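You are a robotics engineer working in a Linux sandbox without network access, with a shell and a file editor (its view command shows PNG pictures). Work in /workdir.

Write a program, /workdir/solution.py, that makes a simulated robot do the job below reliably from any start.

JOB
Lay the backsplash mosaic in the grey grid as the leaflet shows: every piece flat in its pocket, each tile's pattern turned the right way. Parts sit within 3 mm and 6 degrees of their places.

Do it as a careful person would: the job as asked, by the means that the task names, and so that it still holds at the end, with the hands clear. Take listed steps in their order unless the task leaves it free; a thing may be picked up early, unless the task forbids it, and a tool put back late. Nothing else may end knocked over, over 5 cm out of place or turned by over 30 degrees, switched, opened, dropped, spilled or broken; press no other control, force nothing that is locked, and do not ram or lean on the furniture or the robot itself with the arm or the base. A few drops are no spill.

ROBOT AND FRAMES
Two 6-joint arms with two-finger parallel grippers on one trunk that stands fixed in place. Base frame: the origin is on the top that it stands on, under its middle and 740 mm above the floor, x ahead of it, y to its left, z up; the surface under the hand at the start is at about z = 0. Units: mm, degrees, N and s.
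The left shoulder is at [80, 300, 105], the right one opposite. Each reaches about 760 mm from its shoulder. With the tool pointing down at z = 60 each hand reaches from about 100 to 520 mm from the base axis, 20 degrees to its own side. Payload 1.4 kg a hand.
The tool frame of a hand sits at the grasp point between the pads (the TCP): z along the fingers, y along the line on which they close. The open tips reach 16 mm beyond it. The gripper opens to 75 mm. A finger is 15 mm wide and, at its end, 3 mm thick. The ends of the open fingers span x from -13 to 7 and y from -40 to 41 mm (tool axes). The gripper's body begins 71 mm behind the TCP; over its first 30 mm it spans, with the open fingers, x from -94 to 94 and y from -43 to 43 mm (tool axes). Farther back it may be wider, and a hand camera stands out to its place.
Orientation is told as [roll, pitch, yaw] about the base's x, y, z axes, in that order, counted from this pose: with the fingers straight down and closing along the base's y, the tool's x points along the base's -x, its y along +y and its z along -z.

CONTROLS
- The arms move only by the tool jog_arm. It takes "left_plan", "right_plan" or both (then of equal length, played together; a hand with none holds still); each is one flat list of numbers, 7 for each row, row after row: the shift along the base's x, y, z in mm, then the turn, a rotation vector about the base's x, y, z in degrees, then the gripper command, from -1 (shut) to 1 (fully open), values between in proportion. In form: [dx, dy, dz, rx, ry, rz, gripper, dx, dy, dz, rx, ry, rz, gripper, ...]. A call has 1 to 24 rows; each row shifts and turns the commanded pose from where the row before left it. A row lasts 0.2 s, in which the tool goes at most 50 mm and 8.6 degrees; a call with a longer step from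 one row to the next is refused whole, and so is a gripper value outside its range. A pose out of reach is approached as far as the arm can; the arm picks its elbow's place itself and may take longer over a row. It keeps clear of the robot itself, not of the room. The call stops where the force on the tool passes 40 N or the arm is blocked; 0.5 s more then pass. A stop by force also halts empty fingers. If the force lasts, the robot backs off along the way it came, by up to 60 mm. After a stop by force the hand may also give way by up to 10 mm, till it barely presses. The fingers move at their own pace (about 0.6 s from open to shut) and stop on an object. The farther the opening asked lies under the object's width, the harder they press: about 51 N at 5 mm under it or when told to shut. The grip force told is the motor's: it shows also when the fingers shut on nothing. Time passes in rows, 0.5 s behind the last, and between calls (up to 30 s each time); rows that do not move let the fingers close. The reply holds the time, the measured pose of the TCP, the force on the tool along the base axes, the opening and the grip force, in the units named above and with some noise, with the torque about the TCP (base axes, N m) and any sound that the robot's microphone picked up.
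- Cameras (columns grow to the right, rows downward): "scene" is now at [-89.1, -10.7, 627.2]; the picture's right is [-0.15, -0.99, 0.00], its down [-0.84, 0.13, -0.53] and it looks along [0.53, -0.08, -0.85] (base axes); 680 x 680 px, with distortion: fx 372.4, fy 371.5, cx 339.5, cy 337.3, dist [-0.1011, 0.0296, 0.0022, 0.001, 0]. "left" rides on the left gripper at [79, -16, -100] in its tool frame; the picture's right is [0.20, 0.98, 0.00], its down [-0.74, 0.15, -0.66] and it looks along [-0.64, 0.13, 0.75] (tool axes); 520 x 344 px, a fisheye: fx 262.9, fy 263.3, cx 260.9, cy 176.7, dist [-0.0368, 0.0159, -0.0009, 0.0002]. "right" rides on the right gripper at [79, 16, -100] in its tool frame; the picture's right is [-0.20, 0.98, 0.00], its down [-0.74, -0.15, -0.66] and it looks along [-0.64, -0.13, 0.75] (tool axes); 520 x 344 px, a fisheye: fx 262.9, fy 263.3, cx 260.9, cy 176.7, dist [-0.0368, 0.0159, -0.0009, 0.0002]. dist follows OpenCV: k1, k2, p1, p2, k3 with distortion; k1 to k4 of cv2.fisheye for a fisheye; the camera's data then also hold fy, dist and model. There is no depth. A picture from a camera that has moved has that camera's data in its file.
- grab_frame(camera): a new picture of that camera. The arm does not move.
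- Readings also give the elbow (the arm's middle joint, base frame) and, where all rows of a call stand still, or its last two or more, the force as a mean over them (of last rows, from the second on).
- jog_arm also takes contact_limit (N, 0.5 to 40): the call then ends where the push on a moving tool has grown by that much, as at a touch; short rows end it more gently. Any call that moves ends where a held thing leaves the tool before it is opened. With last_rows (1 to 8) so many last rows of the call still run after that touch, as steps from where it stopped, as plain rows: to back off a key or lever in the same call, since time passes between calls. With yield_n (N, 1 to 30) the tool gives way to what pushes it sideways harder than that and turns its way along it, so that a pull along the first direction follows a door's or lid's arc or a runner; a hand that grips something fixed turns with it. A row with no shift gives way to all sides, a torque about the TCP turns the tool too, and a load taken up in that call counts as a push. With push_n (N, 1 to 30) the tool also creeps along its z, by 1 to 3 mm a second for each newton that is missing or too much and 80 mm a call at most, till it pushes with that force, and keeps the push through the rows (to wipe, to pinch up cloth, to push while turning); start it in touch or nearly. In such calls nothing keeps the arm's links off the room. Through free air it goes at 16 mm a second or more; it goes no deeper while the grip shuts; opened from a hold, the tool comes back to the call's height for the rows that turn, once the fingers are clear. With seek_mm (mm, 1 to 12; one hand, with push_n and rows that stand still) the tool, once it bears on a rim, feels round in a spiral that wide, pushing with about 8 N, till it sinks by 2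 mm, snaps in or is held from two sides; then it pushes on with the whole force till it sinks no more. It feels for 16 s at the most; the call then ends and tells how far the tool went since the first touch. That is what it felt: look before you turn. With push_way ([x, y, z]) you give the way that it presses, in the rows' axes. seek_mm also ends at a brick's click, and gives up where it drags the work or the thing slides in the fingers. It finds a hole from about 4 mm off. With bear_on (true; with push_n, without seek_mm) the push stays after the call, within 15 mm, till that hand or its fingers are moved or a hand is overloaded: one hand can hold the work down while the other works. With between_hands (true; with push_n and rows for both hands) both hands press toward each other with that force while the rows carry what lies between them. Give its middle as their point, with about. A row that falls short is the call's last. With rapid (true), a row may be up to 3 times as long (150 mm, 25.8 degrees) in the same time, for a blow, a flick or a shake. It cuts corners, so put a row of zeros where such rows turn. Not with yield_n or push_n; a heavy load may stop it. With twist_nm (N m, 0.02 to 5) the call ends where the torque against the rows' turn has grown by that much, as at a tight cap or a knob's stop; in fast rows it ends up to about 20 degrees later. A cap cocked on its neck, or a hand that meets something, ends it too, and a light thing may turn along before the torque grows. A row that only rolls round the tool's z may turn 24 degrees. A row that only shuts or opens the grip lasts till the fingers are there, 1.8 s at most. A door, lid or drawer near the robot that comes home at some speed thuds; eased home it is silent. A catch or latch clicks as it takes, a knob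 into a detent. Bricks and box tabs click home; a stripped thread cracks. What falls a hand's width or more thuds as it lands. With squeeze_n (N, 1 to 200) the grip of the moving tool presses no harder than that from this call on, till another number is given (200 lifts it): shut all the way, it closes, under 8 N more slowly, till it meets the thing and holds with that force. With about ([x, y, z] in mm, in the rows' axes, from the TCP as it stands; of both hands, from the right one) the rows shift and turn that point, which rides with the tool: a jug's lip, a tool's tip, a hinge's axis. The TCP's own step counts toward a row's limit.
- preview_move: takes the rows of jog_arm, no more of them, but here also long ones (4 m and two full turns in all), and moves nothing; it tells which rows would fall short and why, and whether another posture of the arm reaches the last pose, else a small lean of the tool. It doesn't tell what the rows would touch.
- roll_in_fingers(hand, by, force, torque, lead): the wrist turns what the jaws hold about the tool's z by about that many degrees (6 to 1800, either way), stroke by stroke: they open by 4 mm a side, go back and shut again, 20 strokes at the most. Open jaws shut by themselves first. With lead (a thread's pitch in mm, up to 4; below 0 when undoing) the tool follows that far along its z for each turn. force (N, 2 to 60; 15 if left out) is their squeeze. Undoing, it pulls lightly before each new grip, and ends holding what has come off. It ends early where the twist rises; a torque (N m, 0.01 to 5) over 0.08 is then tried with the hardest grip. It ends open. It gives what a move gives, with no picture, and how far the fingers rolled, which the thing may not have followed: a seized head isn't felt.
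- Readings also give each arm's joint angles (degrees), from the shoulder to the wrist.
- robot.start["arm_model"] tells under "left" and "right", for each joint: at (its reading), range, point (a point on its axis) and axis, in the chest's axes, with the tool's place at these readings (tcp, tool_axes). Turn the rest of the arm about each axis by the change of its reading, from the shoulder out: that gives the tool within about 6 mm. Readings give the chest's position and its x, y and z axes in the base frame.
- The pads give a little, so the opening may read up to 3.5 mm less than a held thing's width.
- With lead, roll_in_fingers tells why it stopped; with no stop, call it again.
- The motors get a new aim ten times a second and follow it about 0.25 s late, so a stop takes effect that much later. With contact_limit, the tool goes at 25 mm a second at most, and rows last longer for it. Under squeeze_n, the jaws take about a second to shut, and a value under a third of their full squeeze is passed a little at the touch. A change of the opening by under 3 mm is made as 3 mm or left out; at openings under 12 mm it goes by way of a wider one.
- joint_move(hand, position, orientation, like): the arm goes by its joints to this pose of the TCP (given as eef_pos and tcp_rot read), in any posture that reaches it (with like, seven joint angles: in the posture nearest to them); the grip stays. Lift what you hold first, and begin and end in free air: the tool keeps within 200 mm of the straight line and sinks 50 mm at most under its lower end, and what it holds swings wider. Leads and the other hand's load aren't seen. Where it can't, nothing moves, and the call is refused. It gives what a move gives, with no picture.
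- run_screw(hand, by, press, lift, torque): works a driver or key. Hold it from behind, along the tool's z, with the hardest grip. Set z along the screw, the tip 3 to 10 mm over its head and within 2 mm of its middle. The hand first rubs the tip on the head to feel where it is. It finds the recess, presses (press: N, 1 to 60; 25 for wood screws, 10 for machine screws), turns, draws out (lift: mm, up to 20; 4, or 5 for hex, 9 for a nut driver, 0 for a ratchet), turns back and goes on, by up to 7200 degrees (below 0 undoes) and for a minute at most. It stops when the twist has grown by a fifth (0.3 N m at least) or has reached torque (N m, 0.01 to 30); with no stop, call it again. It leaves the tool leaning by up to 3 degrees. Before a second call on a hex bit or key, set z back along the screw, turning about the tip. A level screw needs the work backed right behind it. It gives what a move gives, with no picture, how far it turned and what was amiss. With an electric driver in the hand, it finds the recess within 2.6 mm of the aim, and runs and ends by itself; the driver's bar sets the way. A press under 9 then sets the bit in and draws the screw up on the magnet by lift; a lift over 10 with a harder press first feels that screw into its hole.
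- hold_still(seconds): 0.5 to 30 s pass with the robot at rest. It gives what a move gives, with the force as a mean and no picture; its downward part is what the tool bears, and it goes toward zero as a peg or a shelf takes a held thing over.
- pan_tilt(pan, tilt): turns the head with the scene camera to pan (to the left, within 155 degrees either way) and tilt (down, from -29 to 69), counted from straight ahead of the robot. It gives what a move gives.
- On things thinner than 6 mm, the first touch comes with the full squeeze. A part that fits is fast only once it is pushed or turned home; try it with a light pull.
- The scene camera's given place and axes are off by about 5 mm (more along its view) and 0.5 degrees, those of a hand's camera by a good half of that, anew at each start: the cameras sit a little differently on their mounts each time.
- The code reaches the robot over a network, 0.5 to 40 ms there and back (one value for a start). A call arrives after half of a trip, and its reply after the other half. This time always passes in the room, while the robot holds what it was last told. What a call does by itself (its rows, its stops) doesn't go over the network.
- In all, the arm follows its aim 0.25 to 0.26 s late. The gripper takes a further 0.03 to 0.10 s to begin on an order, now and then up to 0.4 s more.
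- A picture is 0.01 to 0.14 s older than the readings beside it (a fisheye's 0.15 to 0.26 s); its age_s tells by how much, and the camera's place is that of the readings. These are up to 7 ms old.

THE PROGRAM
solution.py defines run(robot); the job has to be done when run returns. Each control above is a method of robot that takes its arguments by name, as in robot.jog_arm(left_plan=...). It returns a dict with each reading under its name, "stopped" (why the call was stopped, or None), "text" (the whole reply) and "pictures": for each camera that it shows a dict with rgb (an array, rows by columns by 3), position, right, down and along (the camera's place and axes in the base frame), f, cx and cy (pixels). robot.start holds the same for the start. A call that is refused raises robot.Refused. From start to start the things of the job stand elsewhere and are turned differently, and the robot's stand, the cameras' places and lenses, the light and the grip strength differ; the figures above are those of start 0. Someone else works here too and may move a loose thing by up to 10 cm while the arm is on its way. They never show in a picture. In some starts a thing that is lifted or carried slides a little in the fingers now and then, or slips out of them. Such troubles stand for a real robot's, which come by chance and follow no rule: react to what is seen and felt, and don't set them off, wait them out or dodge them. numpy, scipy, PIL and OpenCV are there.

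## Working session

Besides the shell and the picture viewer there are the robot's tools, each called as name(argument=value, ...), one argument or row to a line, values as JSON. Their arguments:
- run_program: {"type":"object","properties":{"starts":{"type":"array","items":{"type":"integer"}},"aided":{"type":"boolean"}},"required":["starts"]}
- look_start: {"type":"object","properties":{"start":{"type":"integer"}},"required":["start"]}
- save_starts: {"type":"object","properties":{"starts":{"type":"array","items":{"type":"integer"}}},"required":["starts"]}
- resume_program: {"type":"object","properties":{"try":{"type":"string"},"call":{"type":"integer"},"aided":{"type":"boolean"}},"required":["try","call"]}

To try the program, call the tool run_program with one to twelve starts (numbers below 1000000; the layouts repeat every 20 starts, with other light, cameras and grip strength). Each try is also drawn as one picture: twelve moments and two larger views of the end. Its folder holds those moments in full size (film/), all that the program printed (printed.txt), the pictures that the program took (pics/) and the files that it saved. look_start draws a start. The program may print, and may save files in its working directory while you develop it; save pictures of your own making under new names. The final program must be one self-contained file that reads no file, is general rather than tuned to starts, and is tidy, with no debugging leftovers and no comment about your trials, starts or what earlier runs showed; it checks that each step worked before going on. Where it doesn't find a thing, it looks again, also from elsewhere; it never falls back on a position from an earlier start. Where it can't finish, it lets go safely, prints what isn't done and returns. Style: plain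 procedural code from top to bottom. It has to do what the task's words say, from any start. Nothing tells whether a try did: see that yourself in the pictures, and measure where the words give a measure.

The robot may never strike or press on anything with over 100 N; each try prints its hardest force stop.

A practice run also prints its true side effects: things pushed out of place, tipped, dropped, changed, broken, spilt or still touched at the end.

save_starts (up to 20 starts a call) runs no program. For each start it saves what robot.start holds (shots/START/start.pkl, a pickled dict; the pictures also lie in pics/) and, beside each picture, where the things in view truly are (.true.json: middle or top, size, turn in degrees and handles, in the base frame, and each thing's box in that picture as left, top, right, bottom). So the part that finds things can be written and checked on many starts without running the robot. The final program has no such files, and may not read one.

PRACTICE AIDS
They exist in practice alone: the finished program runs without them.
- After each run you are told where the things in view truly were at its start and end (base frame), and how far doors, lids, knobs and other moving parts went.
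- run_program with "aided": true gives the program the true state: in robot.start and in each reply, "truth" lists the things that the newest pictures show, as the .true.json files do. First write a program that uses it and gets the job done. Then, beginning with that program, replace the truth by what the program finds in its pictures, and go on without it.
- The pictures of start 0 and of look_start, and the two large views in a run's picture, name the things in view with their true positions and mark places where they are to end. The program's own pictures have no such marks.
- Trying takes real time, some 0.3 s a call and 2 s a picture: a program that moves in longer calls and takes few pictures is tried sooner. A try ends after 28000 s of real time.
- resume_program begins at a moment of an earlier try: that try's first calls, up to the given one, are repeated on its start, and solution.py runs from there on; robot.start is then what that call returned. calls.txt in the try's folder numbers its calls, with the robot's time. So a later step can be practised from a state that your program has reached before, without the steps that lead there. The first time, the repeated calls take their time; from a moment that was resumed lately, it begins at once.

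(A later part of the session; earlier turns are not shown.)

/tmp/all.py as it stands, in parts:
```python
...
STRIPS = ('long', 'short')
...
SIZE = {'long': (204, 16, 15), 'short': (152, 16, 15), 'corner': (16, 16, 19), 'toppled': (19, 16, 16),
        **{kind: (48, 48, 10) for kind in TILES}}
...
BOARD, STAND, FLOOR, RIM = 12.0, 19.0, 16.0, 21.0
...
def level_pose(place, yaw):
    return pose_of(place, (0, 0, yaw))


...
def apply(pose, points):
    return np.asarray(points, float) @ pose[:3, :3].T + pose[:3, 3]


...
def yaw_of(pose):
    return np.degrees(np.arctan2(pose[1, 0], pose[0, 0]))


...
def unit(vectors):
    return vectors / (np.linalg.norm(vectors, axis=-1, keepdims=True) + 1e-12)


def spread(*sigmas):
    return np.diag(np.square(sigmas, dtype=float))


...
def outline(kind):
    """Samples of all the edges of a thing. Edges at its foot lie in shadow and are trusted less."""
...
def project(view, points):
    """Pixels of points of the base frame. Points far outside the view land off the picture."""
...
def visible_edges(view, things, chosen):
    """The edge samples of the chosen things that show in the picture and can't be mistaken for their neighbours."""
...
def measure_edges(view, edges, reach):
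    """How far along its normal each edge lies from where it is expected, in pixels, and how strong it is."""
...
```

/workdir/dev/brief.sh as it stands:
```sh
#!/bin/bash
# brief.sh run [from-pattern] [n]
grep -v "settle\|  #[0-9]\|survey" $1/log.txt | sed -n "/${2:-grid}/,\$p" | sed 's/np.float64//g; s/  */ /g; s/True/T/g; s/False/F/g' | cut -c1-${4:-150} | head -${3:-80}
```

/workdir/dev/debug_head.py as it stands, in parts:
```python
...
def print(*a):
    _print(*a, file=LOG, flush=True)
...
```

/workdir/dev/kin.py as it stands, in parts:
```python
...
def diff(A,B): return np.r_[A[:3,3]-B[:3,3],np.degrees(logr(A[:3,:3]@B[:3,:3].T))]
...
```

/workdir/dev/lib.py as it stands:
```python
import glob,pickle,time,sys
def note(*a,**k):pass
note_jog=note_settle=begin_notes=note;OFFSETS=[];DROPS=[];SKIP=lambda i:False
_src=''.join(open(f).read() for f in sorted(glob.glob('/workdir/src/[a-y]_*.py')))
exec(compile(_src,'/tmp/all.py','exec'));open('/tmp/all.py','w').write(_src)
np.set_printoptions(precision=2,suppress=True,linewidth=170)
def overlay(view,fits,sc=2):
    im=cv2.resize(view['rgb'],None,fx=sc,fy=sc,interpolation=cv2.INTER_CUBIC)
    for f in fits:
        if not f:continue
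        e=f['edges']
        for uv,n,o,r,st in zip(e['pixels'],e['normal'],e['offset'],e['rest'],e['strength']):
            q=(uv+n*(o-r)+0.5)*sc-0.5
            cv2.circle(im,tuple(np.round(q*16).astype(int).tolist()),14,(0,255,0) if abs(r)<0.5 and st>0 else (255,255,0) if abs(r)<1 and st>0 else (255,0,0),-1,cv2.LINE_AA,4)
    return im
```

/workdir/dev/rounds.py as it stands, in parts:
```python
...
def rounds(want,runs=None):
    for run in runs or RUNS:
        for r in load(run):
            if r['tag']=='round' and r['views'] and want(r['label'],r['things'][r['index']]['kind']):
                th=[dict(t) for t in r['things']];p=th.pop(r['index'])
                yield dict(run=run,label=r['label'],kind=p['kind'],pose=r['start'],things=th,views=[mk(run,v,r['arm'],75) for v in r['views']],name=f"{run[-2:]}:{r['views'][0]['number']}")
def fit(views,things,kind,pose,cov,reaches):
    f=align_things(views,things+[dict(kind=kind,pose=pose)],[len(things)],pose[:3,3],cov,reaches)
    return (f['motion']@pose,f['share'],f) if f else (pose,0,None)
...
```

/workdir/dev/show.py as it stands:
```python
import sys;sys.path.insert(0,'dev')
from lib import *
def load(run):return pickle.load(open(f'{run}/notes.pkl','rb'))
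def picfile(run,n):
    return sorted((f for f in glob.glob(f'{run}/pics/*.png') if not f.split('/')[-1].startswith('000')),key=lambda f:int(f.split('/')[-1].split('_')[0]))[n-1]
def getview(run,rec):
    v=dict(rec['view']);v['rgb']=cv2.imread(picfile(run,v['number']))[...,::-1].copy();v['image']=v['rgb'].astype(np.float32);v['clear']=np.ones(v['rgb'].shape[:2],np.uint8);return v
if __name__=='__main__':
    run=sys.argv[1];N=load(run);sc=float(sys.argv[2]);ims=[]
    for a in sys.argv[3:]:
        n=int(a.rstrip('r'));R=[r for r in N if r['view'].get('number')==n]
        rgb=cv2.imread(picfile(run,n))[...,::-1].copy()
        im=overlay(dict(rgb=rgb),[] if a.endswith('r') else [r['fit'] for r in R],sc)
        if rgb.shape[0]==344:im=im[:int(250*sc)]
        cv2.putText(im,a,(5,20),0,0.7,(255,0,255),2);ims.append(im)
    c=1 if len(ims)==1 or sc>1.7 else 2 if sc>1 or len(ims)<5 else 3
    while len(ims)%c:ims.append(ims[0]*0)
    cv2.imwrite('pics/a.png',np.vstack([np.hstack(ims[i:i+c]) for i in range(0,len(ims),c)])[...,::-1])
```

View /workdir/pics/a.png

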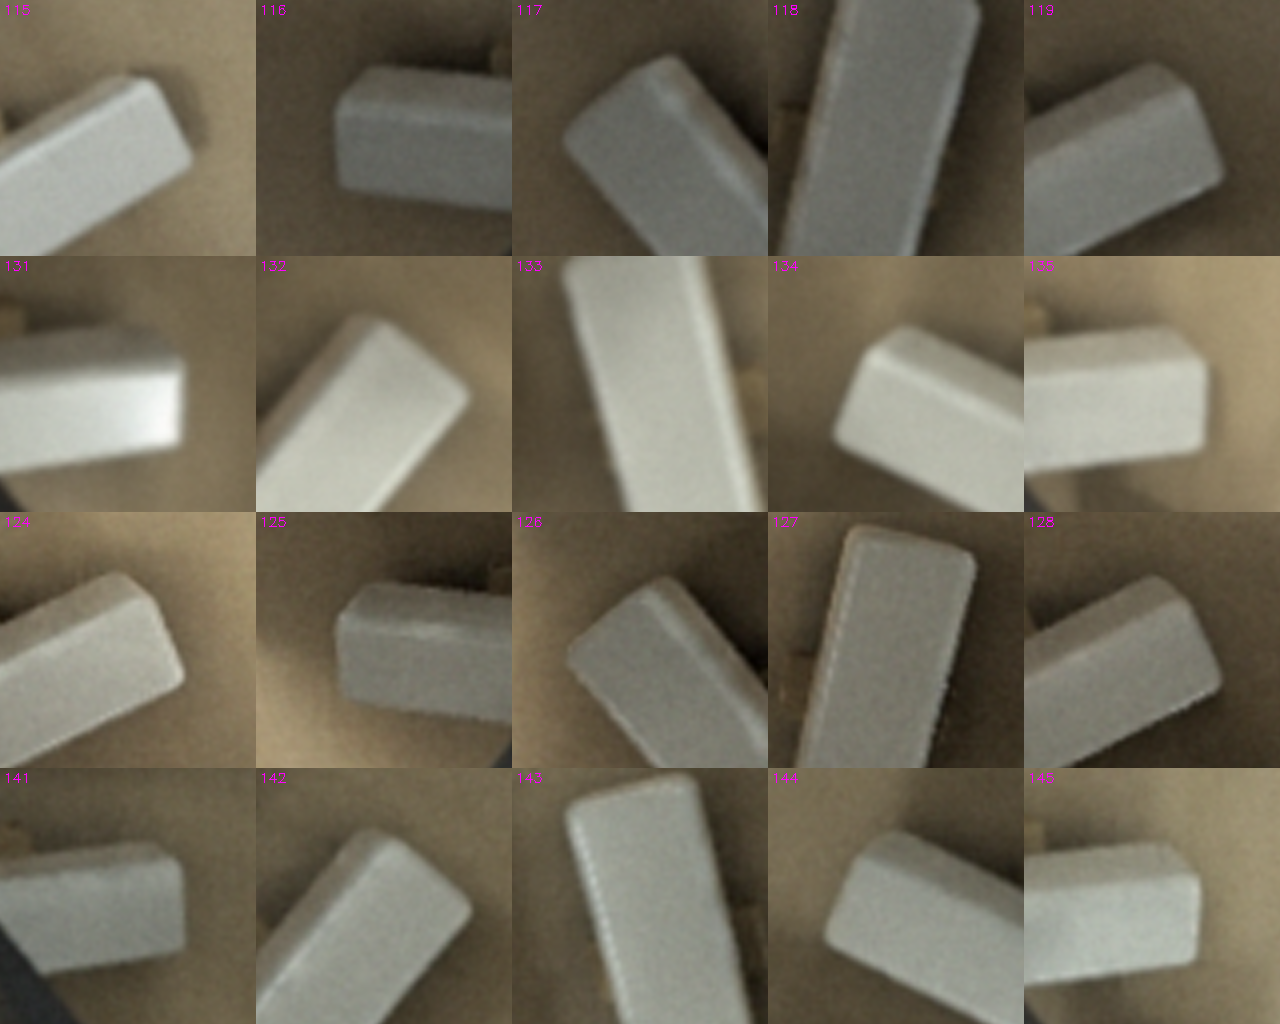

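```bash
cd /workdir && for s in 25 43; do echo == $s; dev/brief.sh runs/012_start$s "short piece" 400 125 | grep "piece at\|ROUND\|STOP\|FALL\|PUT\|slid" | sed 's/\[[0-9]*, .*[0-9]\] \([01]\)/\1/' ; done; cat > dev/w1.py <<'EOF'
import sys;sys.path.insert(0,'dev')
from rounds import *
import lib
kinds=STRIPS if sys.argv[1]=='strip' else ('corner',)
def samples(eye,thing):
    samples, pose = outline(thing['kind']), thing['pose']
    points, trust, streak = apply(pose, samples[:, :3]), samples[:, 9], samples[:, 10]
    ways, bulge = samples[:, 3:6] @ pose[:3, :3].T, samples[:, 6:9] @ pose[:3, :3].T
    across, radius = unit(np.cross(points - eye, ways)), np.linalg.norm(bulge, axis=1)
    sideways, forward = (across * bulge).sum(1), (np.cross(across, ways) * bulge).sum(1)
    angle = np.degrees(np.arctan2(np.abs(sideways), forward))
    out=across*np.sign(sideways)[:,None]
    return points+np.where((angle<45)[:,None],bulge,out*radius[:,None]),out,angle,trust
D=[]
for c in rounds(lambda l,k:k in kinds):
    kind=c['kind'];z=(FLOOR if c['label']=='placed' else STAND if kind in STRIPS else BOARD*(c['pose'][2,3]>25))+SIZE[kind][2]
    V=c['views'];p,sh,f=fit(V,c['things'],kind,level_pose(c['pose'][:3,3],yaw_of(c['pose'])),spread(4,4,3,.1,.1,8),(8,5,3,2,2))
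    if sh<0.55 or abs(p[2,3]-z)>1.6:print('skip',c['name'],c['label'],sh,p[2,3]);continue
    p[2,3]=z;p,sh,f=fit(V,c['things'],kind,p,spread(2,2,.01,.01,.01,2),(3,2,2))
    for v in V:
        if not v['located']:continue
        eye=v['pose'][:3,3];th=c['things']+[dict(kind=kind,pose=p)];e=visible_edges(v,th,[len(th)-1])
        if not len(e['points']):continue
        off,st=measure_edges(v,e,3);P,out,angle,trust=samples(eye,th[-1])
        j=np.argmin(np.linalg.norm(e['points'][:,None]-P,axis=2),1)
        # outward offset in mm from the geometric edge
        g=((project(v,P[j]+0.1*out[j])-project(v,P[j]))*e['normal']).sum(1)/0.1
        o=(((e['pixels']-project(v,P[j]))*e['normal']).sum(1)+off)/g
        D+=list(np.c_[o,st,angle[j],trust[j],np.full(len(j),c['label']=='placed'),np.full(len(j),int(c['run'][-2:])),np.abs(g),np.abs(unit(np.diff(outline(kind)[j][:,3:6],axis=0,prepend=0)*0+outline(kind)[j][:,3:6]))[:,0]])
D=np.array(D);np.save(f'/tmp/D{sys.argv[1]}.npy',D)
for placed in(0,1):
  for t in(1,.4,.15):
    print('placed' if placed else 'loose','trust',t)
    for a,b in((0,15),(15,30),(30,45),(45,52),(52,60),(60,75),(75,90),(90,105),(105,120)):
        m=(D[:,4]==placed)&(D[:,3]==t)&(D[:,2]>=a)&(D[:,2]<b)
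        if m.sum()>20:
            k=m&(D[:,1]>0);print(f'   {a}-{b} n={m.sum()} found {k.sum()/m.sum():.2f} strength {np.median(D[k,1]):.0f} offs',np.percentile(D[k,0],[10,25,50,75,90]))
EOF
python3 dev/w1.py strip; python3 dev/w1.py cube
```

```text
== 25
short piece at (0, 114) ('left', -7, 0, 6.2) [339. 227.] t 791.2 # 113
 ROUND loose short 0.86 [-0.33 0.39 -0.01 0.07 0.05 0.08] [338.45 230.93 33.09]
short piece at (0, 114) ('left', -7, 0, 6.1) [338. 231.] t 822.6 # 120
 ROUND placed short 0.97 [ 0.37 -0.41 -1.05 0.01 0.02 -0.23] [338.67 -0.85 29.95]
short piece at (0, -114) ('right', 0, 0, 2.4) [ 334. -457.] t 879.4 # 129
 ROUND loose short 0.79 [ 0.16 -0.14 0.45 -0.07 0. 0.01] [ 336.74 -459.62 33.13]
short piece at (0, -114) ('right', 0, 0, 2.4) [ 337. -460.] t 906.2 # 136
 ROUND placed short 0.93 [-0.05 -0.42 -1.11 0.05 -0.12 0.02] [ 337.2 -228.86 29.89]
long piece at (88, 0) ('right', -7, 0, 16.1) [ 336. -508.] t 959.6 # 147
 ROUND loose long 0.7 [-4.67 -0.27 0.43 -0.11 -0.07 0.1 ] [ 336.01 -509.78 33.26]
long piece at (88, 0) ('right', -7, 0, 16.2) [ 336. -510.] t 987.3 # 154
 ROUND placed long 0.98 [-0.44 -2.46 0.77 -1.12 0.01 -0.53] [ 425.33 -117.31 31.77]
long piece at (-88, 0) ('left', -14, 0, 11.5) [337. 278.] t 1060.2 # 165
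 ROUND loose long 0.66 [-5.67 -0.06 0.12 0.09 -0.16 -0.35] [338.67 280.68 32.83]
long piece at (-88, 0) ('left', -14, 0, 11.4) [339. 281.] t 1096.6 # 173
 ROUND placed long 0.93 [ 0. 4.27 1.29 1.11 -0.27 -0.24] [ 249.77 -109.77 32.29]
corner piece at (88, 114) ('left', -14, 0, 25.4) [473. 38.] t 1155.6 # 184
 ROUND loose corner 0.72 [-0.24 0.48 0.13 0.04 0.07 1.36] [470.01 38.36 31.14]
corner piece at (88, 114) ('left', -14, 90, 25.7) [485. 192.] t 1191.0 # 191
 ROUND loose corner 0.69 [-1.36 -0.59 0.67 0.05 0.03 -0.76] [482.62 193.92 31.72]
corner piece at (88, 114) ('left', -14, 0, 23.2) [470. 38.] t 1222.6 # 198
 ROUND placed corner 0.57 [ 0.38 -0.97 -0.12 0.02 0.01 1.12] [426.67 -1.82 34.88]
corner piece at (88, -114) ('right', -7, 0, 13.8) [ 472. -370.] t 1295.4 # 208
 ROUND loose corner 0.76 [-0.58 2.46 0.42 -0.02 0.06 1.54] [ 471.31 -370.21 31.47]
corner piece at (88, -114) ('right', -7, 0, 13.8) [ 486. -237.] t 1327.1 # 215
 ROUND loose corner 0.67 [-0.86 -0.74 0.16 -0.02 0. -6.22] [ 483.87 -237.31 31.16]
corner piece at (88, -114) ('right', -7, 0, 13.8) [ 471. -370.] t 1359.2 # 222
 ROUND placed corner 0.62 [-1.45 1.49 3.02 -0.02 0.05 -1.99] [ 423.8 -227.36 38.02]
corner piece at (-88, 114) ('left', -7, 90, 9.4) [483. 194.] t 1446.7 # 236
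 ROUND placed corner 0.46 [ 0.03 -1.24 1.47 -0.05 -0.02 0.56] [250.33 -1.29 36.47]
corner piece at (-88, -114) ('right', -7, 0, 5.1) [ 484. -237.] t 1523.5 # 246
 ROUND placed corner 0.52 [-1.41 -0.09 0.87 -0.01 0.01 -0.15] [ 247.84 -228.13 35.87]
== 43
short piece at (0, 114) ('left', 0, 0, 4.8) [282. 231.] t 851.7 # 122
 ROUND loose short 0.74 [-0.37 0.15 0.03 -0.07 0.07 0.01] [281.6 233.96 33.11]
short piece at (0, 114) ('left', 0, 0, 4.8) [282. 234.] t 883.9 # 129
 ROUND placed short 0.96 [ 0.07 0.06 -1.01 -0.11 0.04 -0.31] [282.42 3.03 29.99]
short piece at (0, -114) ('right', 0, 0, 2.3) [ 284. -453.] t 952.2 # 139
 ROUND loose short 0.87 [-1.1 -0.25 0. -0.03 0.01 -0.01] [ 284.3 -456.14 32.66]
short piece at (0, -114) ('right', 0, 0, 2.3) [ 284. -456.] t 984.0 # 147
 ROUND placed short 0.96 [-0.33 0.46 -1.15 0. -0.13 -0.02] [ 282.81 -224.56 29.85]
long piece at (88, 0) ('left', -30, 0, 23.4) [278. 282.] t 1049.9 # 157
 ROUND loose long 0.9 [-1.18 -0.12 1.09 -0.36 -0.23 0.27] [281.5 283.88 33.4 ]
long piece at (88, 0) ('left', -30, 0, 23.4) [282. 284.] t 1086.3 # 165
 ROUND placed long 0.96 [-0.61 3.72 1.37 1.15 -0.4 0.62] [ 370.13 -107.01 32.37]
corner piece at (88, 114) ('left', -7, 90, 20.4) [415. 82.] t 1161.8 # 177
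 ROUND loose corner 0.86 [-0.71 -0.59 0.52 -0.07 -0.03 -0.27] [414.19 79.02 31.51]
corner piece at (88, 114) ('left', -7, 90, 20.4) [408. 112.] t 1195.4 # 184
 ROUND loose corner 0.78 [-0.54 -0.72 0.63 0.03 0.01 -0.6 ] [407.96 110.61 31.59]
corner piece at (88, 114) ('left', -7, 90, 20.3) [414. 79.] t 1228.8 # 191
 ROUND placed corner 0.48 [-1.15 -0.84 2.77 0.03 -0. 0.88] [369.2 2.44 37.77]
corner piece at (88, -114) ('right', -22, 90, 16.1) [ 464. -371.] t 1326.4 # 202
 STOP stopped in row 22 (right hand): the arm was blocked (hand on something outside); the comma [] [ 4.68 -6.63 14.1 -6.84 9
 ROUND loose corner 0.69 [ 0.43 0.25 -0.5 0. -0. -2.02] [ 466.8 -372.95 18.54]
corner piece at (88, -114) ('right', 0, 90, 25.1) [ 426. -230.] t 1355.7 # 208
 ROUND loose corner 0.8 [ 1.06 1.41 0.83 0.02 0.09 -3.3 ] [ 424.62 -231.9 31.81]
corner piece at (88, -114) ('right', -30, 90, 25.7) [ 467. -373.] t 1387.3 # 215
corner piece at (88, -114) ('right', -7, 90, 17.1) [ 425. -232.] t 1417.2 # 219
 ROUND placed corner 0.54 [0.39 0.6 0.33 0.01 0.03 0.76] [ 371.52 -224.12 35.33]
corner piece at (-88, 114) ('left', 0, 0, 13.6) [408. 111.] t 1485.7 # 229
 STOP None ["left hand out of reach, approached as far as the arm can: row 7 (row 7: the arm would meet the robot's body; sho
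 ROUND placed corner 0.71 [ 0.66 0.36 1.42 -0. -0.03 -0.23] [195.01 3.03 36.42]
corner piece at (-88, -114) ('right', -14, 90, 12.1) [ 468. -372.] t 1583.2 # 239
 STOP None ["right hand out of reach, approached as far as the arm can: row 8 (row 8: the arm would meet the robot's body; sh
 STOP None ["right hand out of reach, approached as far as the arm can: row 1 (row 1: the arm would meet the robot's body; sh
 STOP None ["right hand out of reach, approached as far as the arm can: row 1 (row 1: the arm would meet the robot's body; sh
 STOP None ["right hand out of reach, approached as far as the arm can: row 8 (row 8: the arm would meet the robot's body; sh
 ROUND placed corner 0.65 [ 4.94 -1.22 -4.23 -0.01 0.02 1.99] [ 200.07 -226.55 30.77]
 STOP None [] [-0.11 -3.16 6.43 -1.59 -0.35 0.65] [ 287.94 -101.31 119.3 ] 75.0 [-1.7, 4.3, -1.6]
loose trust 1
   45-52 n=206 found 0.95 strength 87 offs [-0.27 -0.15 -0.05  0.04  0.14]
   52-60 n=420 found 1.00 strength 95 offs [-0.92 -0.67 -0.1   0.03  0.36]
   60-75 n=1211 found 0.99 strength 67 offs [-1.17 -0.94 -0.6  -0.18  0.02]
   90-105 n=76 found 1.00 strength 51 offs [-1.2  -0.74 -0.53 -0.24  0.02]
loose trust 0.4
   60-75 n=21 found 0.95 strength 10 offs [0.59 0.73 1.02 1.63 1.73]
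loose trust 0.15
   105-120 n=370 found 0.58 strength 9 offs [-0.59  0.75  1.23  1.55  1.99]
placed trust 1
   45-52 n=206 found 0.96 strength 141 offs [-0.38 -0.29 -0.16  0.01  0.16]
   52-60 n=1108 found 0.99 strength 125 offs [-1.05 -0.77 -0.14  0.    0.09]
   60-75 n=2582 found 1.00 strength 111 offs [-0.97 -0.54 -0.06  0.08  0.38]
   75-90 n=1577 found 0.99 strength 94 offs [-0.85 -0.15  0.01  0.68  1.16]
   90-105 n=427 found 0.96 strength 90 offs [-0.91 -0.63  0.84  1.28  1.68]
   105-120 n=25 found 1.00 strength 111 offs [0.37 0.46 0.57 0.75 1.07]
placed trust 0.4
   60-75 n=116 found 0.66 strength 5 offs [-0.62 -0.39  1.29  1.65  1.97]
   75-90 n=123 found 0.66 strength 4 offs [-0.79 -0.28  1.34  1.83  2.19]
   90-105 n=92 found 0.60 strength 4 offs [-1.1  -0.86 -0.19  1.36  2.16]
   105-120 n=22 found 0.77 strength 60 offs [-0.81 -0.75 -0.38  0.1   1.19]
placed trust 0.15
   90-105 n=162 found 0.93 strength 4 offs [-1.56  0.01  0.14  0.29  0.4 ]
   105-120 n=842 found 0.85 strength 11 offs [-1.28 -0.93  0.46  0.8   1.2 ]
skip 21:221 placed 0.4832713754646839 35.54522697261575
skip 25:231 placed 0.6172218730358265 37.99029753095026
skip 25:241 placed 0.4781582054309327 36.44665617587918
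skip 40:237 loose 0.05811186037286791 30.85121311974599
skip 40:259 loose 0.5303867403314917 15.893288521002741
skip 43:197 placed 0.49290060851926976 37.767460024761505
skip 43:224 placed 0.5441810344827586 35.32274987768852
skip 43:244 placed 0.4699453551912565 32.23274410706976
loose trust 1
   0-15 n=110 found 0.92 strength 27 offs [-1.44 -0.28 -0.08  0.17  1.04]
   15-30 n=478 found 0.88 strength 17 offs [-0.91 -0.67 -0.11  1.23  1.6 ]
   30-45 n=89 found 0.94 strength 21 offs [-0.61 -0.35  0.99  1.42  1.75]
   45-52 n=130 found 1.00 strength 7 offs [-0.63 -0.44 -0.15  0.11  0.31]
   52-60 n=190 found 1.00 strength 8 offs [-0.76 -0.58 -0.18  0.12  0.31]
   60-75 n=390 found 1.00 strength 8 offs [-0.73 -0.51 -0.24  0.1   0.21]
   75-90 n=290 found 0.98 strength 7 offs [-0.75 -0.58 -0.38 -0.01  0.32]
loose trust 0.4
   30-45 n=131 found 0.98 strength 39 offs [-0.46 -0.2  -0.04  0.17  0.27]
   45-52 n=66 found 1.00 strength 36 offs [-0.62 -0.45 -0.39 -0.31 -0.21]
   52-60 n=104 found 1.00 strength 41 offs [-0.41 -0.35 -0.26 -0.14  0.1 ]
   60-75 n=168 found 0.99 strength 40 offs [-1.09 -0.63 -0.45 -0.28 -0.08]
   75-90 n=143 found 1.00 strength 38 offs [-0.91 -0.7  -0.47 -0.3  -0.22]
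   90-105 n=312 found 0.99 strength 27 offs [-0.86 -0.64 -0.45 -0.2  -0.01]
   105-120 n=144 found 0.94 strength 25 offs [-1.85 -1.27 -0.49 -0.14  0.22]
loose trust 0.15
   90-105 n=40 found 1.00 strength 30 offs [-0.06  0.04  0.11  0.24  0.34]
   105-120 n=530 found 1.00 strength 31 offs [-0.58 -0.33 -0.1   0.2   0.41]
placed trust 1
   0-15 n=60 found 1.00 strength 36 offs [-0.15 -0.07  0.02  0.12  0.36]
   15-30 n=363 found 0.96 strength 26 offs [-0.78 -0.43 -0.18  0.04  0.27]
   30-45 n=71 found 0.99 strength 14 offs [-0.89 -0.59  1.03  1.31  1.48]
   52-60 n=46 found 1.00 strength 34 offs [-0.88 -0.51  0.01  0.69  1.12]
   60-75 n=154 found 0.82 strength 35 offs [-0.98 -0.69 -0.41 -0.19  0.06]
   75-90 n=84 found 0.94 strength 13 offs [-0.58 -0.45  0.15  0.47  0.75]
placed trust 0.4
   30-45 n=60 found 0.13 strength 58 offs [-1.57 -1.24 -0.75 -0.32  0.45]
numpy/_core/fromnumeric.py:3860: RuntimeWarning: Mean of empty slice.
  return _methods._mean(a, axis=axis, dtype=dtype,
numpy/_core/_methods.py:144: RuntimeWarning: invalid value encountered in scalar divide
  ret = ret.dtype.type(ret / rcount)
Traceback (most recent call last):
  File "/workdir/dev/w1.py", line 37, in <module>
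    k=m&(D[:,1]>0);print(f'   {a}-{b} n={m.sum()} found {k.sum()/m.sum():.2f} strength {np.median(D[k,1]):.0f} offs',np.percentile(D[k,0],[10,25,50,75,90]))
                                                                                                                     ~~~~~~~~~~~~~^^^^^^^^^^^^^^^^^^^^^^^^^
IndexError: index -1 is out of bounds for axis 0 with size 0
```

```bash
cd /workdir && ls && wc -l src/*.py && cat src/a_base.py
```

```text
dev
keep
pics
runs
shots
solution.py
src
src_v1
src_v2
src_v3
start0
  244 src/a_base.py
  288 src/b_vision.py
  354 src/c_arm.py
  650 src/d_job.py
 1536 total
"""Lay the backsplash mosaic of the leaflet in the grey grid.

The head camera finds the grid and the pieces. Each arm is then calibrated on the grid with its hand
camera, and every piece is picked, lowered into its pocket and checked under that camera.
Poses are 4 x 4 matrices in the base frame; units are mm and degrees.
"""
from functools import lru_cache
from itertools import product

import cv2
import numpy as np
from scipy.fft import irfft2, next_fast_len, rfft2
from scipy.ndimage import gaussian_filter1d
from scipy.optimize import linear_sum_assignment
from scipy.spatial.transform import Rotation

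# The things of the job. A piece's frame lies in the middle of its top face, the grid's on its floor.
TILES = ('blue', 'yellow', 'green', 'red')
STRIPS = ('long', 'short')
CORNERS = ('corner', 'toppled')  # a corner piece that stands, and one that lies on its side
SIZE = {'long': (204, 16, 15), 'short': (152, 16, 15), 'corner': (16, 16, 19), 'toppled': (19, 16, 16),
        **{kind: (48, 48, 10) for kind in TILES}}
ROUNDING = {kind: 0.8 if kind in TILES else 1.5 for kind in SIZE}
SHEEN = 0.3  # by how much its glossy rim makes a dark corner piece look smaller
SYMMETRY = {'grid': 180, 'long': 180, 'short': 180, 'corner': 90, 'toppled': 180, **{kind: 360 for kind in TILES}}
COLOUR = {'blue': (45, 80, 160), 'yellow': (215, 165, 45), 'green': (50, 135, 90), 'red': (175, 55, 50),
          'long': (220, 218, 205), 'short': (220, 218, 205), 'corner': (45, 45, 48), 'toppled': (45, 45, 48),
          'grid': (115, 130, 145), 'leaflet': (185, 190, 198), 'white': (225, 225, 215), 'wood': (180, 158, 115)}
SIDE_LIGHT = (0.64, 0.59, 0.48)
BOARD, STAND, FLOOR, RIM = 12.0, 19.0, 16.0, 21.0
GRID_INSIDE, GRID_OUTSIDE, BOARD_OUTSIDE = (99.0, 125.1), (105.8, 131.9), (160, 435)
RIBS_X, RIBS_Y = (-78, -26, 26, 78), (-104, -52, 0, 52, 104)
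LEAFLET, LEAFLET_TILT = (150, 211), 60

# The leaflet's steps: kind, place in the grid and turn of each piece.
STEPS = (
    (('blue', 52, 78, 180), ('yellow', 52, 26, 180), ('yellow', 52, -26, 90), ('blue', 52, -78, 90)),
    (('green', 0, 78, 0), ('red', 0, 26, 180), ('red', 0, -26, 0), ('green', 0, -78, 180)),
    (('blue', -52, 78, -90), ('yellow', -52, 26, -90), ('yellow', -52, -26, 0), ('blue', -52, -78, 0)),
    (('short', 0, 114, 0), ('short', 0, -114, 0), ('long', 88, 0, 90), ('long', -88, 0, 90)),
    (('corner', 88, 114, 0), ('corner', 88, -114, 0), ('corner', -88, 114, 0), ('corner', -88, -114, 0)),
)

# The hand, in tool axes. A finger's points are x, distance outward from its pad, and z.
DOWN = np.diag([-1.0, 1.0, -1.0])
OPEN = 75.0
FINGER_EDGES = (((6.02, 2.92, 16), (6.54, 7.42, -11.71), 1), ((6.54, 7.42, -11.71), (6.64, 21.13, -45), 1),
                ((-6.89, 0, 16), (-47.9, 0, -40), -1), ((6.02, 0, 16), (-6.89, 0, 16), -1))
FINGER_PARTS = (((6, 0, 16), (6, 3, 16), (-7, 0, 16), (-7, 3, 16),
                 (7, 0, -12), (7, 7.5, -12), (-27, 0, -12), (-27, 6, -12)),
                ((7, 0, -12), (7, 7.5, -12), (-27, 0, -12), (-27, 6, -12), (7, 0, -48), (7, 26, -48),
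                 (-52, 0, -48), (7, 0, -75), (7, 26, -75), (-52, 0, -75)))
HAND_CORNERS = [(x, side * y, z) for side in (-1, 1)
                for x, y, z in ((94, 43, -71), (-94, 43, -71), (105, 40, -115), (0, 60, -45), (-20, 72, -70))]
TIP = (-0.4, 0, 16)
JOINTS = [0, 1, 3, 4, 5, 6]
LAG = np.array([0.07, 0.22, 0.1, 0.33, 0.4, 0.55])  # by how much friction holds each joint back

# Heights: of the hand over a piece while it looks, and of a carried piece's underside.
HOVER, CARRY = 45, 47


# ---------------------------------------------------------------- geometry

def pose_of(place=(0, 0, 0), turn=(0, 0, 0)):
    """The pose with this place and this rotation vector."""
    pose = np.eye(4)
    pose[:3, :3] = Rotation.from_rotvec(np.radians(turn)).as_matrix()
    pose[:3, 3] = place
    return pose


def pose_with_axes(place, axes):
    return pose_of(place, Rotation.from_matrix(np.transpose(axes)).as_rotvec(degrees=True))


def level_pose(place, yaw):
    return pose_of(place, (0, 0, yaw))


def inverse(pose):
    return np.linalg.inv(pose)


def apply(pose, points):
    return np.asarray(points, float) @ pose[:3, :3].T + pose[:3, 3]


def difference(a, b):
    """Shift and rotation vector that lead from pose b to pose a."""
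    turn = Rotation.from_matrix(a[:3, :3] @ b[:3, :3].T).as_rotvec()
    return np.r_[a[:3, 3] - b[:3, 3], np.degrees(turn)]


def motion_about(pivot, change):
    """The motion that shifts the pivot by change[:3] and turns about it by change[3:]."""
    motion = pose_of(turn=change[3:])
    motion[:3, 3] = pivot + change[:3] - motion[:3, :3] @ pivot
    return motion


def raised(pose, height):
    return pose_of((0, 0, height)) @ pose


def turned_towards(pose, reference, period):
    """The pose turned about its own z by whole periods, to come nearest to the reference."""
    turn = yaw_of(inverse(reference) @ pose)
    return pose @ level_pose((0, 0, 0), wrapped(turn, period) - turn)


def yaw_of(pose):
    return np.degrees(np.arctan2(pose[1, 0], pose[0, 0]))


def tilt_of(pose):
    return np.degrees(np.arccos(np.clip(pose[2, 2], -1, 1)))


def wrapped(angle, period=360):
    return (angle + period / 2) % period - period / 2


def unit(vectors):
    return vectors / (np.linalg.norm(vectors, axis=-1, keepdims=True) + 1e-12)


def spread(*sigmas):
    return np.diag(np.square(sigmas, dtype=float))


# ---------------------------------------------------------------- what the things look like

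def is_white(kind, x, y):
    """Where a tile's pattern is white."""
    if kind == 'blue':
        return np.abs(np.hypot(x - 24, y - 24) - 26.15) < 9.75
    if kind == 'red':
        return np.abs(np.hypot(x, y - 24) - 13.7) < 7.1
    if kind == 'yellow':
        return x + y > 6.05
    if kind == 'green':
        return (np.abs(x) < 20.1) & (y < 20 - 1.25 * np.abs(x)) & (y > 4.05 - 1.205 * np.abs(x))
    return np.zeros(np.shape(x), bool)


@lru_cache(None)
def blocks(kind):
    """The boxes that a thing is made of, as lowest and highest corner."""
    if kind == 'leaflet':
        return [(-np.r_[LEAFLET, 0.5], np.r_[LEAFLET, 0])]
    if kind != 'grid':
        x, y, z = np.array(SIZE[kind]) * (0.5, 0.5, 1)
        return [(np.array([-x, -y, -z]), np.array([x, y, 0]))]
    (ix, iy), (ox, oy), rim = GRID_INSIDE, GRID_OUTSIDE, RIM - FLOOR
    corners = [((-ox, -oy, BOARD - FLOOR), (ox, oy, 0))]
    for s in (-1, 1):
        corners += [((s * ix, -oy, 0), (s * ox, oy, rim)), ((-ix, s * iy, 0), (ix, s * oy, rim))]
    return [(np.minimum(a, b), np.maximum(a, b)) for a, b in corners]


def line(a, b, trust=1.0, margin=2.0, spacing=2.2, rib=False, bulge=(0, 0, 0)):
    """Samples along an edge: point, direction, bulge, how far it can be trusted, and whether it is a rib's flank.

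    The points of a rounded edge lie on its axis, and the bulge leads from there to the middle of the rounding.
    """
    a, b = np.array(a, float), np.array(b, float)
    length, way = np.linalg.norm(b - a), unit(b - a)
    along = np.linspace(margin, length - margin, max(3, int(length / spacing)))
    return np.c_[a + along[:, None] * way, np.tile(np.r_[way, bulge, trust, rib], (len(along), 1))]


def rectangle(x, y, z, trust=1.0, spacing=2.2):
    corners = [(x, y, z), (-x, y, z), (-x, -y, z), (x, -y, z)]
    return [line(corners[i - 1], corners[i], trust, spacing=spacing) for i in range(4)]


def arc(x, y, radius, first, last, count):
    a = np.radians(np.linspace(first, last, count))
    return np.c_[x + radius * np.cos(a), y + radius * np.sin(a), 0 * a, -np.sin(a), np.cos(a),
                 np.tile((0, 0, 0, 0, 1, 0), (count, 1))]


@lru_cache(None)
def outline(kind):
    """Samples of all the edges of a thing. Edges at its foot lie in shadow and are trusted less."""
    if kind == 'grid':
        rim = RIM - FLOOR
        edges = rectangle(*GRID_OUTSIDE, rim, 1, 4) + rectangle(*GRID_INSIDE, rim, 0.9, 4)
        edges += rectangle(*GRID_OUTSIDE, BOARD - FLOOR, 0.1, 4)
        for s in (-1, 1):
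            edges += [line((x + s, -104 * s, 1.65), (x + s, 104 * s, 1.65), 0.4, 5, 6, True) for x in RIBS_X]
            edges += [line((78 * s, y + s, 1.65), (-78 * s, y + s, 1.65), 0.4, 5, 6, True) for y in RIBS_Y]
        return np.vstack(edges)
    if kind == 'leaflet':
        return np.vstack(rectangle(*LEAFLET, 0, 1, 8))
    half, middle, edges = np.array(SIZE[kind]) / 2 - ROUNDING[kind], (0, 0, -SIZE[kind][2] / 2), []
    for axis, i, j in product(range(3), (-1, 1), (-1, 1)):
        way, side = np.roll((1, 0, 0), axis), np.roll((0, i, j), axis)
        edges.append(line(middle + half * (side - way), middle + half * (side + way), (0.15, 0.4, 1)[side[2] + 1],
                          1.2, 2.2 if half @ way > 10 else 1.2, bulge=ROUNDING[kind] * unit(side)))
    if kind == 'blue':
        edges += [arc(24, 24, 16.4, 188, 262, 10), arc(24, 24, 35.9, 184, 266, 22)]
    if kind == 'red':
        edges += [arc(0, 24, 6.6, 195, 345, 10), arc(0, 24, 20.8, 186, 354, 28)]
    if kind == 'yellow':
        edges += [line((-17.95, 24, 0), (24, -17.95, 0), margin=4)]
    if kind == 'green':
        for side in (-20.1, 20.1):
            edges += [line((0, 20, 0), (side, -5.1, 0)), line((0, 4.05, 0), (side, -20.2, 0), margin=3),
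                      line((side, -5.1, 0), (side, -20.2, 0), margin=3)]
    return np.vstack(edges)


def trace(eye, rays, things):
    """For each ray from the eye: the index of the thing that it meets (or -1), the colour and the distance."""
    who, far = np.full(len(rays), -1), np.full(len(rays), 1e9)
    colour = np.tile(np.array(COLOUR['wood'], float), (len(rays), 1))
    for index, thing in enumerate(things):
        kind, back = thing['kind'], inverse(thing['pose'])
        origin, ways = apply(back, eye), rays @ back[:3, :3].T
        near = np.flatnonzero(origin @ origin - (ways @ origin) ** 2 < np.sum(np.square(blocks(kind)[0][0])) + 99)
        ways = np.where(np.abs(ways[near]) < 1e-9, 1e-9, ways[near])
        for low, high in blocks(kind) if len(near) else ():
            t1, t2 = (low - origin) / ways, (high - origin) / ways
            entries = np.minimum(t1, t2)
            t = entries.max(1)
            hit = (t < np.maximum(t1, t2).min(1)) & (t > 0) & (t < far[near])
            face, point = entries[hit].argmax(1), origin + ways[hit] * t[hit, None]
            shade = np.where(face[:, None] == 2, 1, 0.6 if kind == 'grid' else SIDE_LIGHT) * COLOUR[kind]
            shade[(face == 2) & (point[:, 2] > -1) & is_white(kind, point[:, 0], point[:, 1])] = COLOUR['white']
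            who[near[hit]], colour[near[hit]], far[near[hit]] = index, shade, t[hit]
    return who, colour, far


def heights_under(points, things):
    """Height of the highest of the things, or else of the board or the table, at each point."""
    eye = np.r_[points[:, :2].mean(0), 1e4]
    rays = unit(points - eye)
    far = trace(eye, rays, things)[2]
    on_board = (np.abs(apply(inverse(things[0]['pose']), points)[:, :2]) < BOARD_OUTSIDE).all(1)
    return np.maximum(eye[2] + far * rays[:, 2], BOARD * on_board)
```

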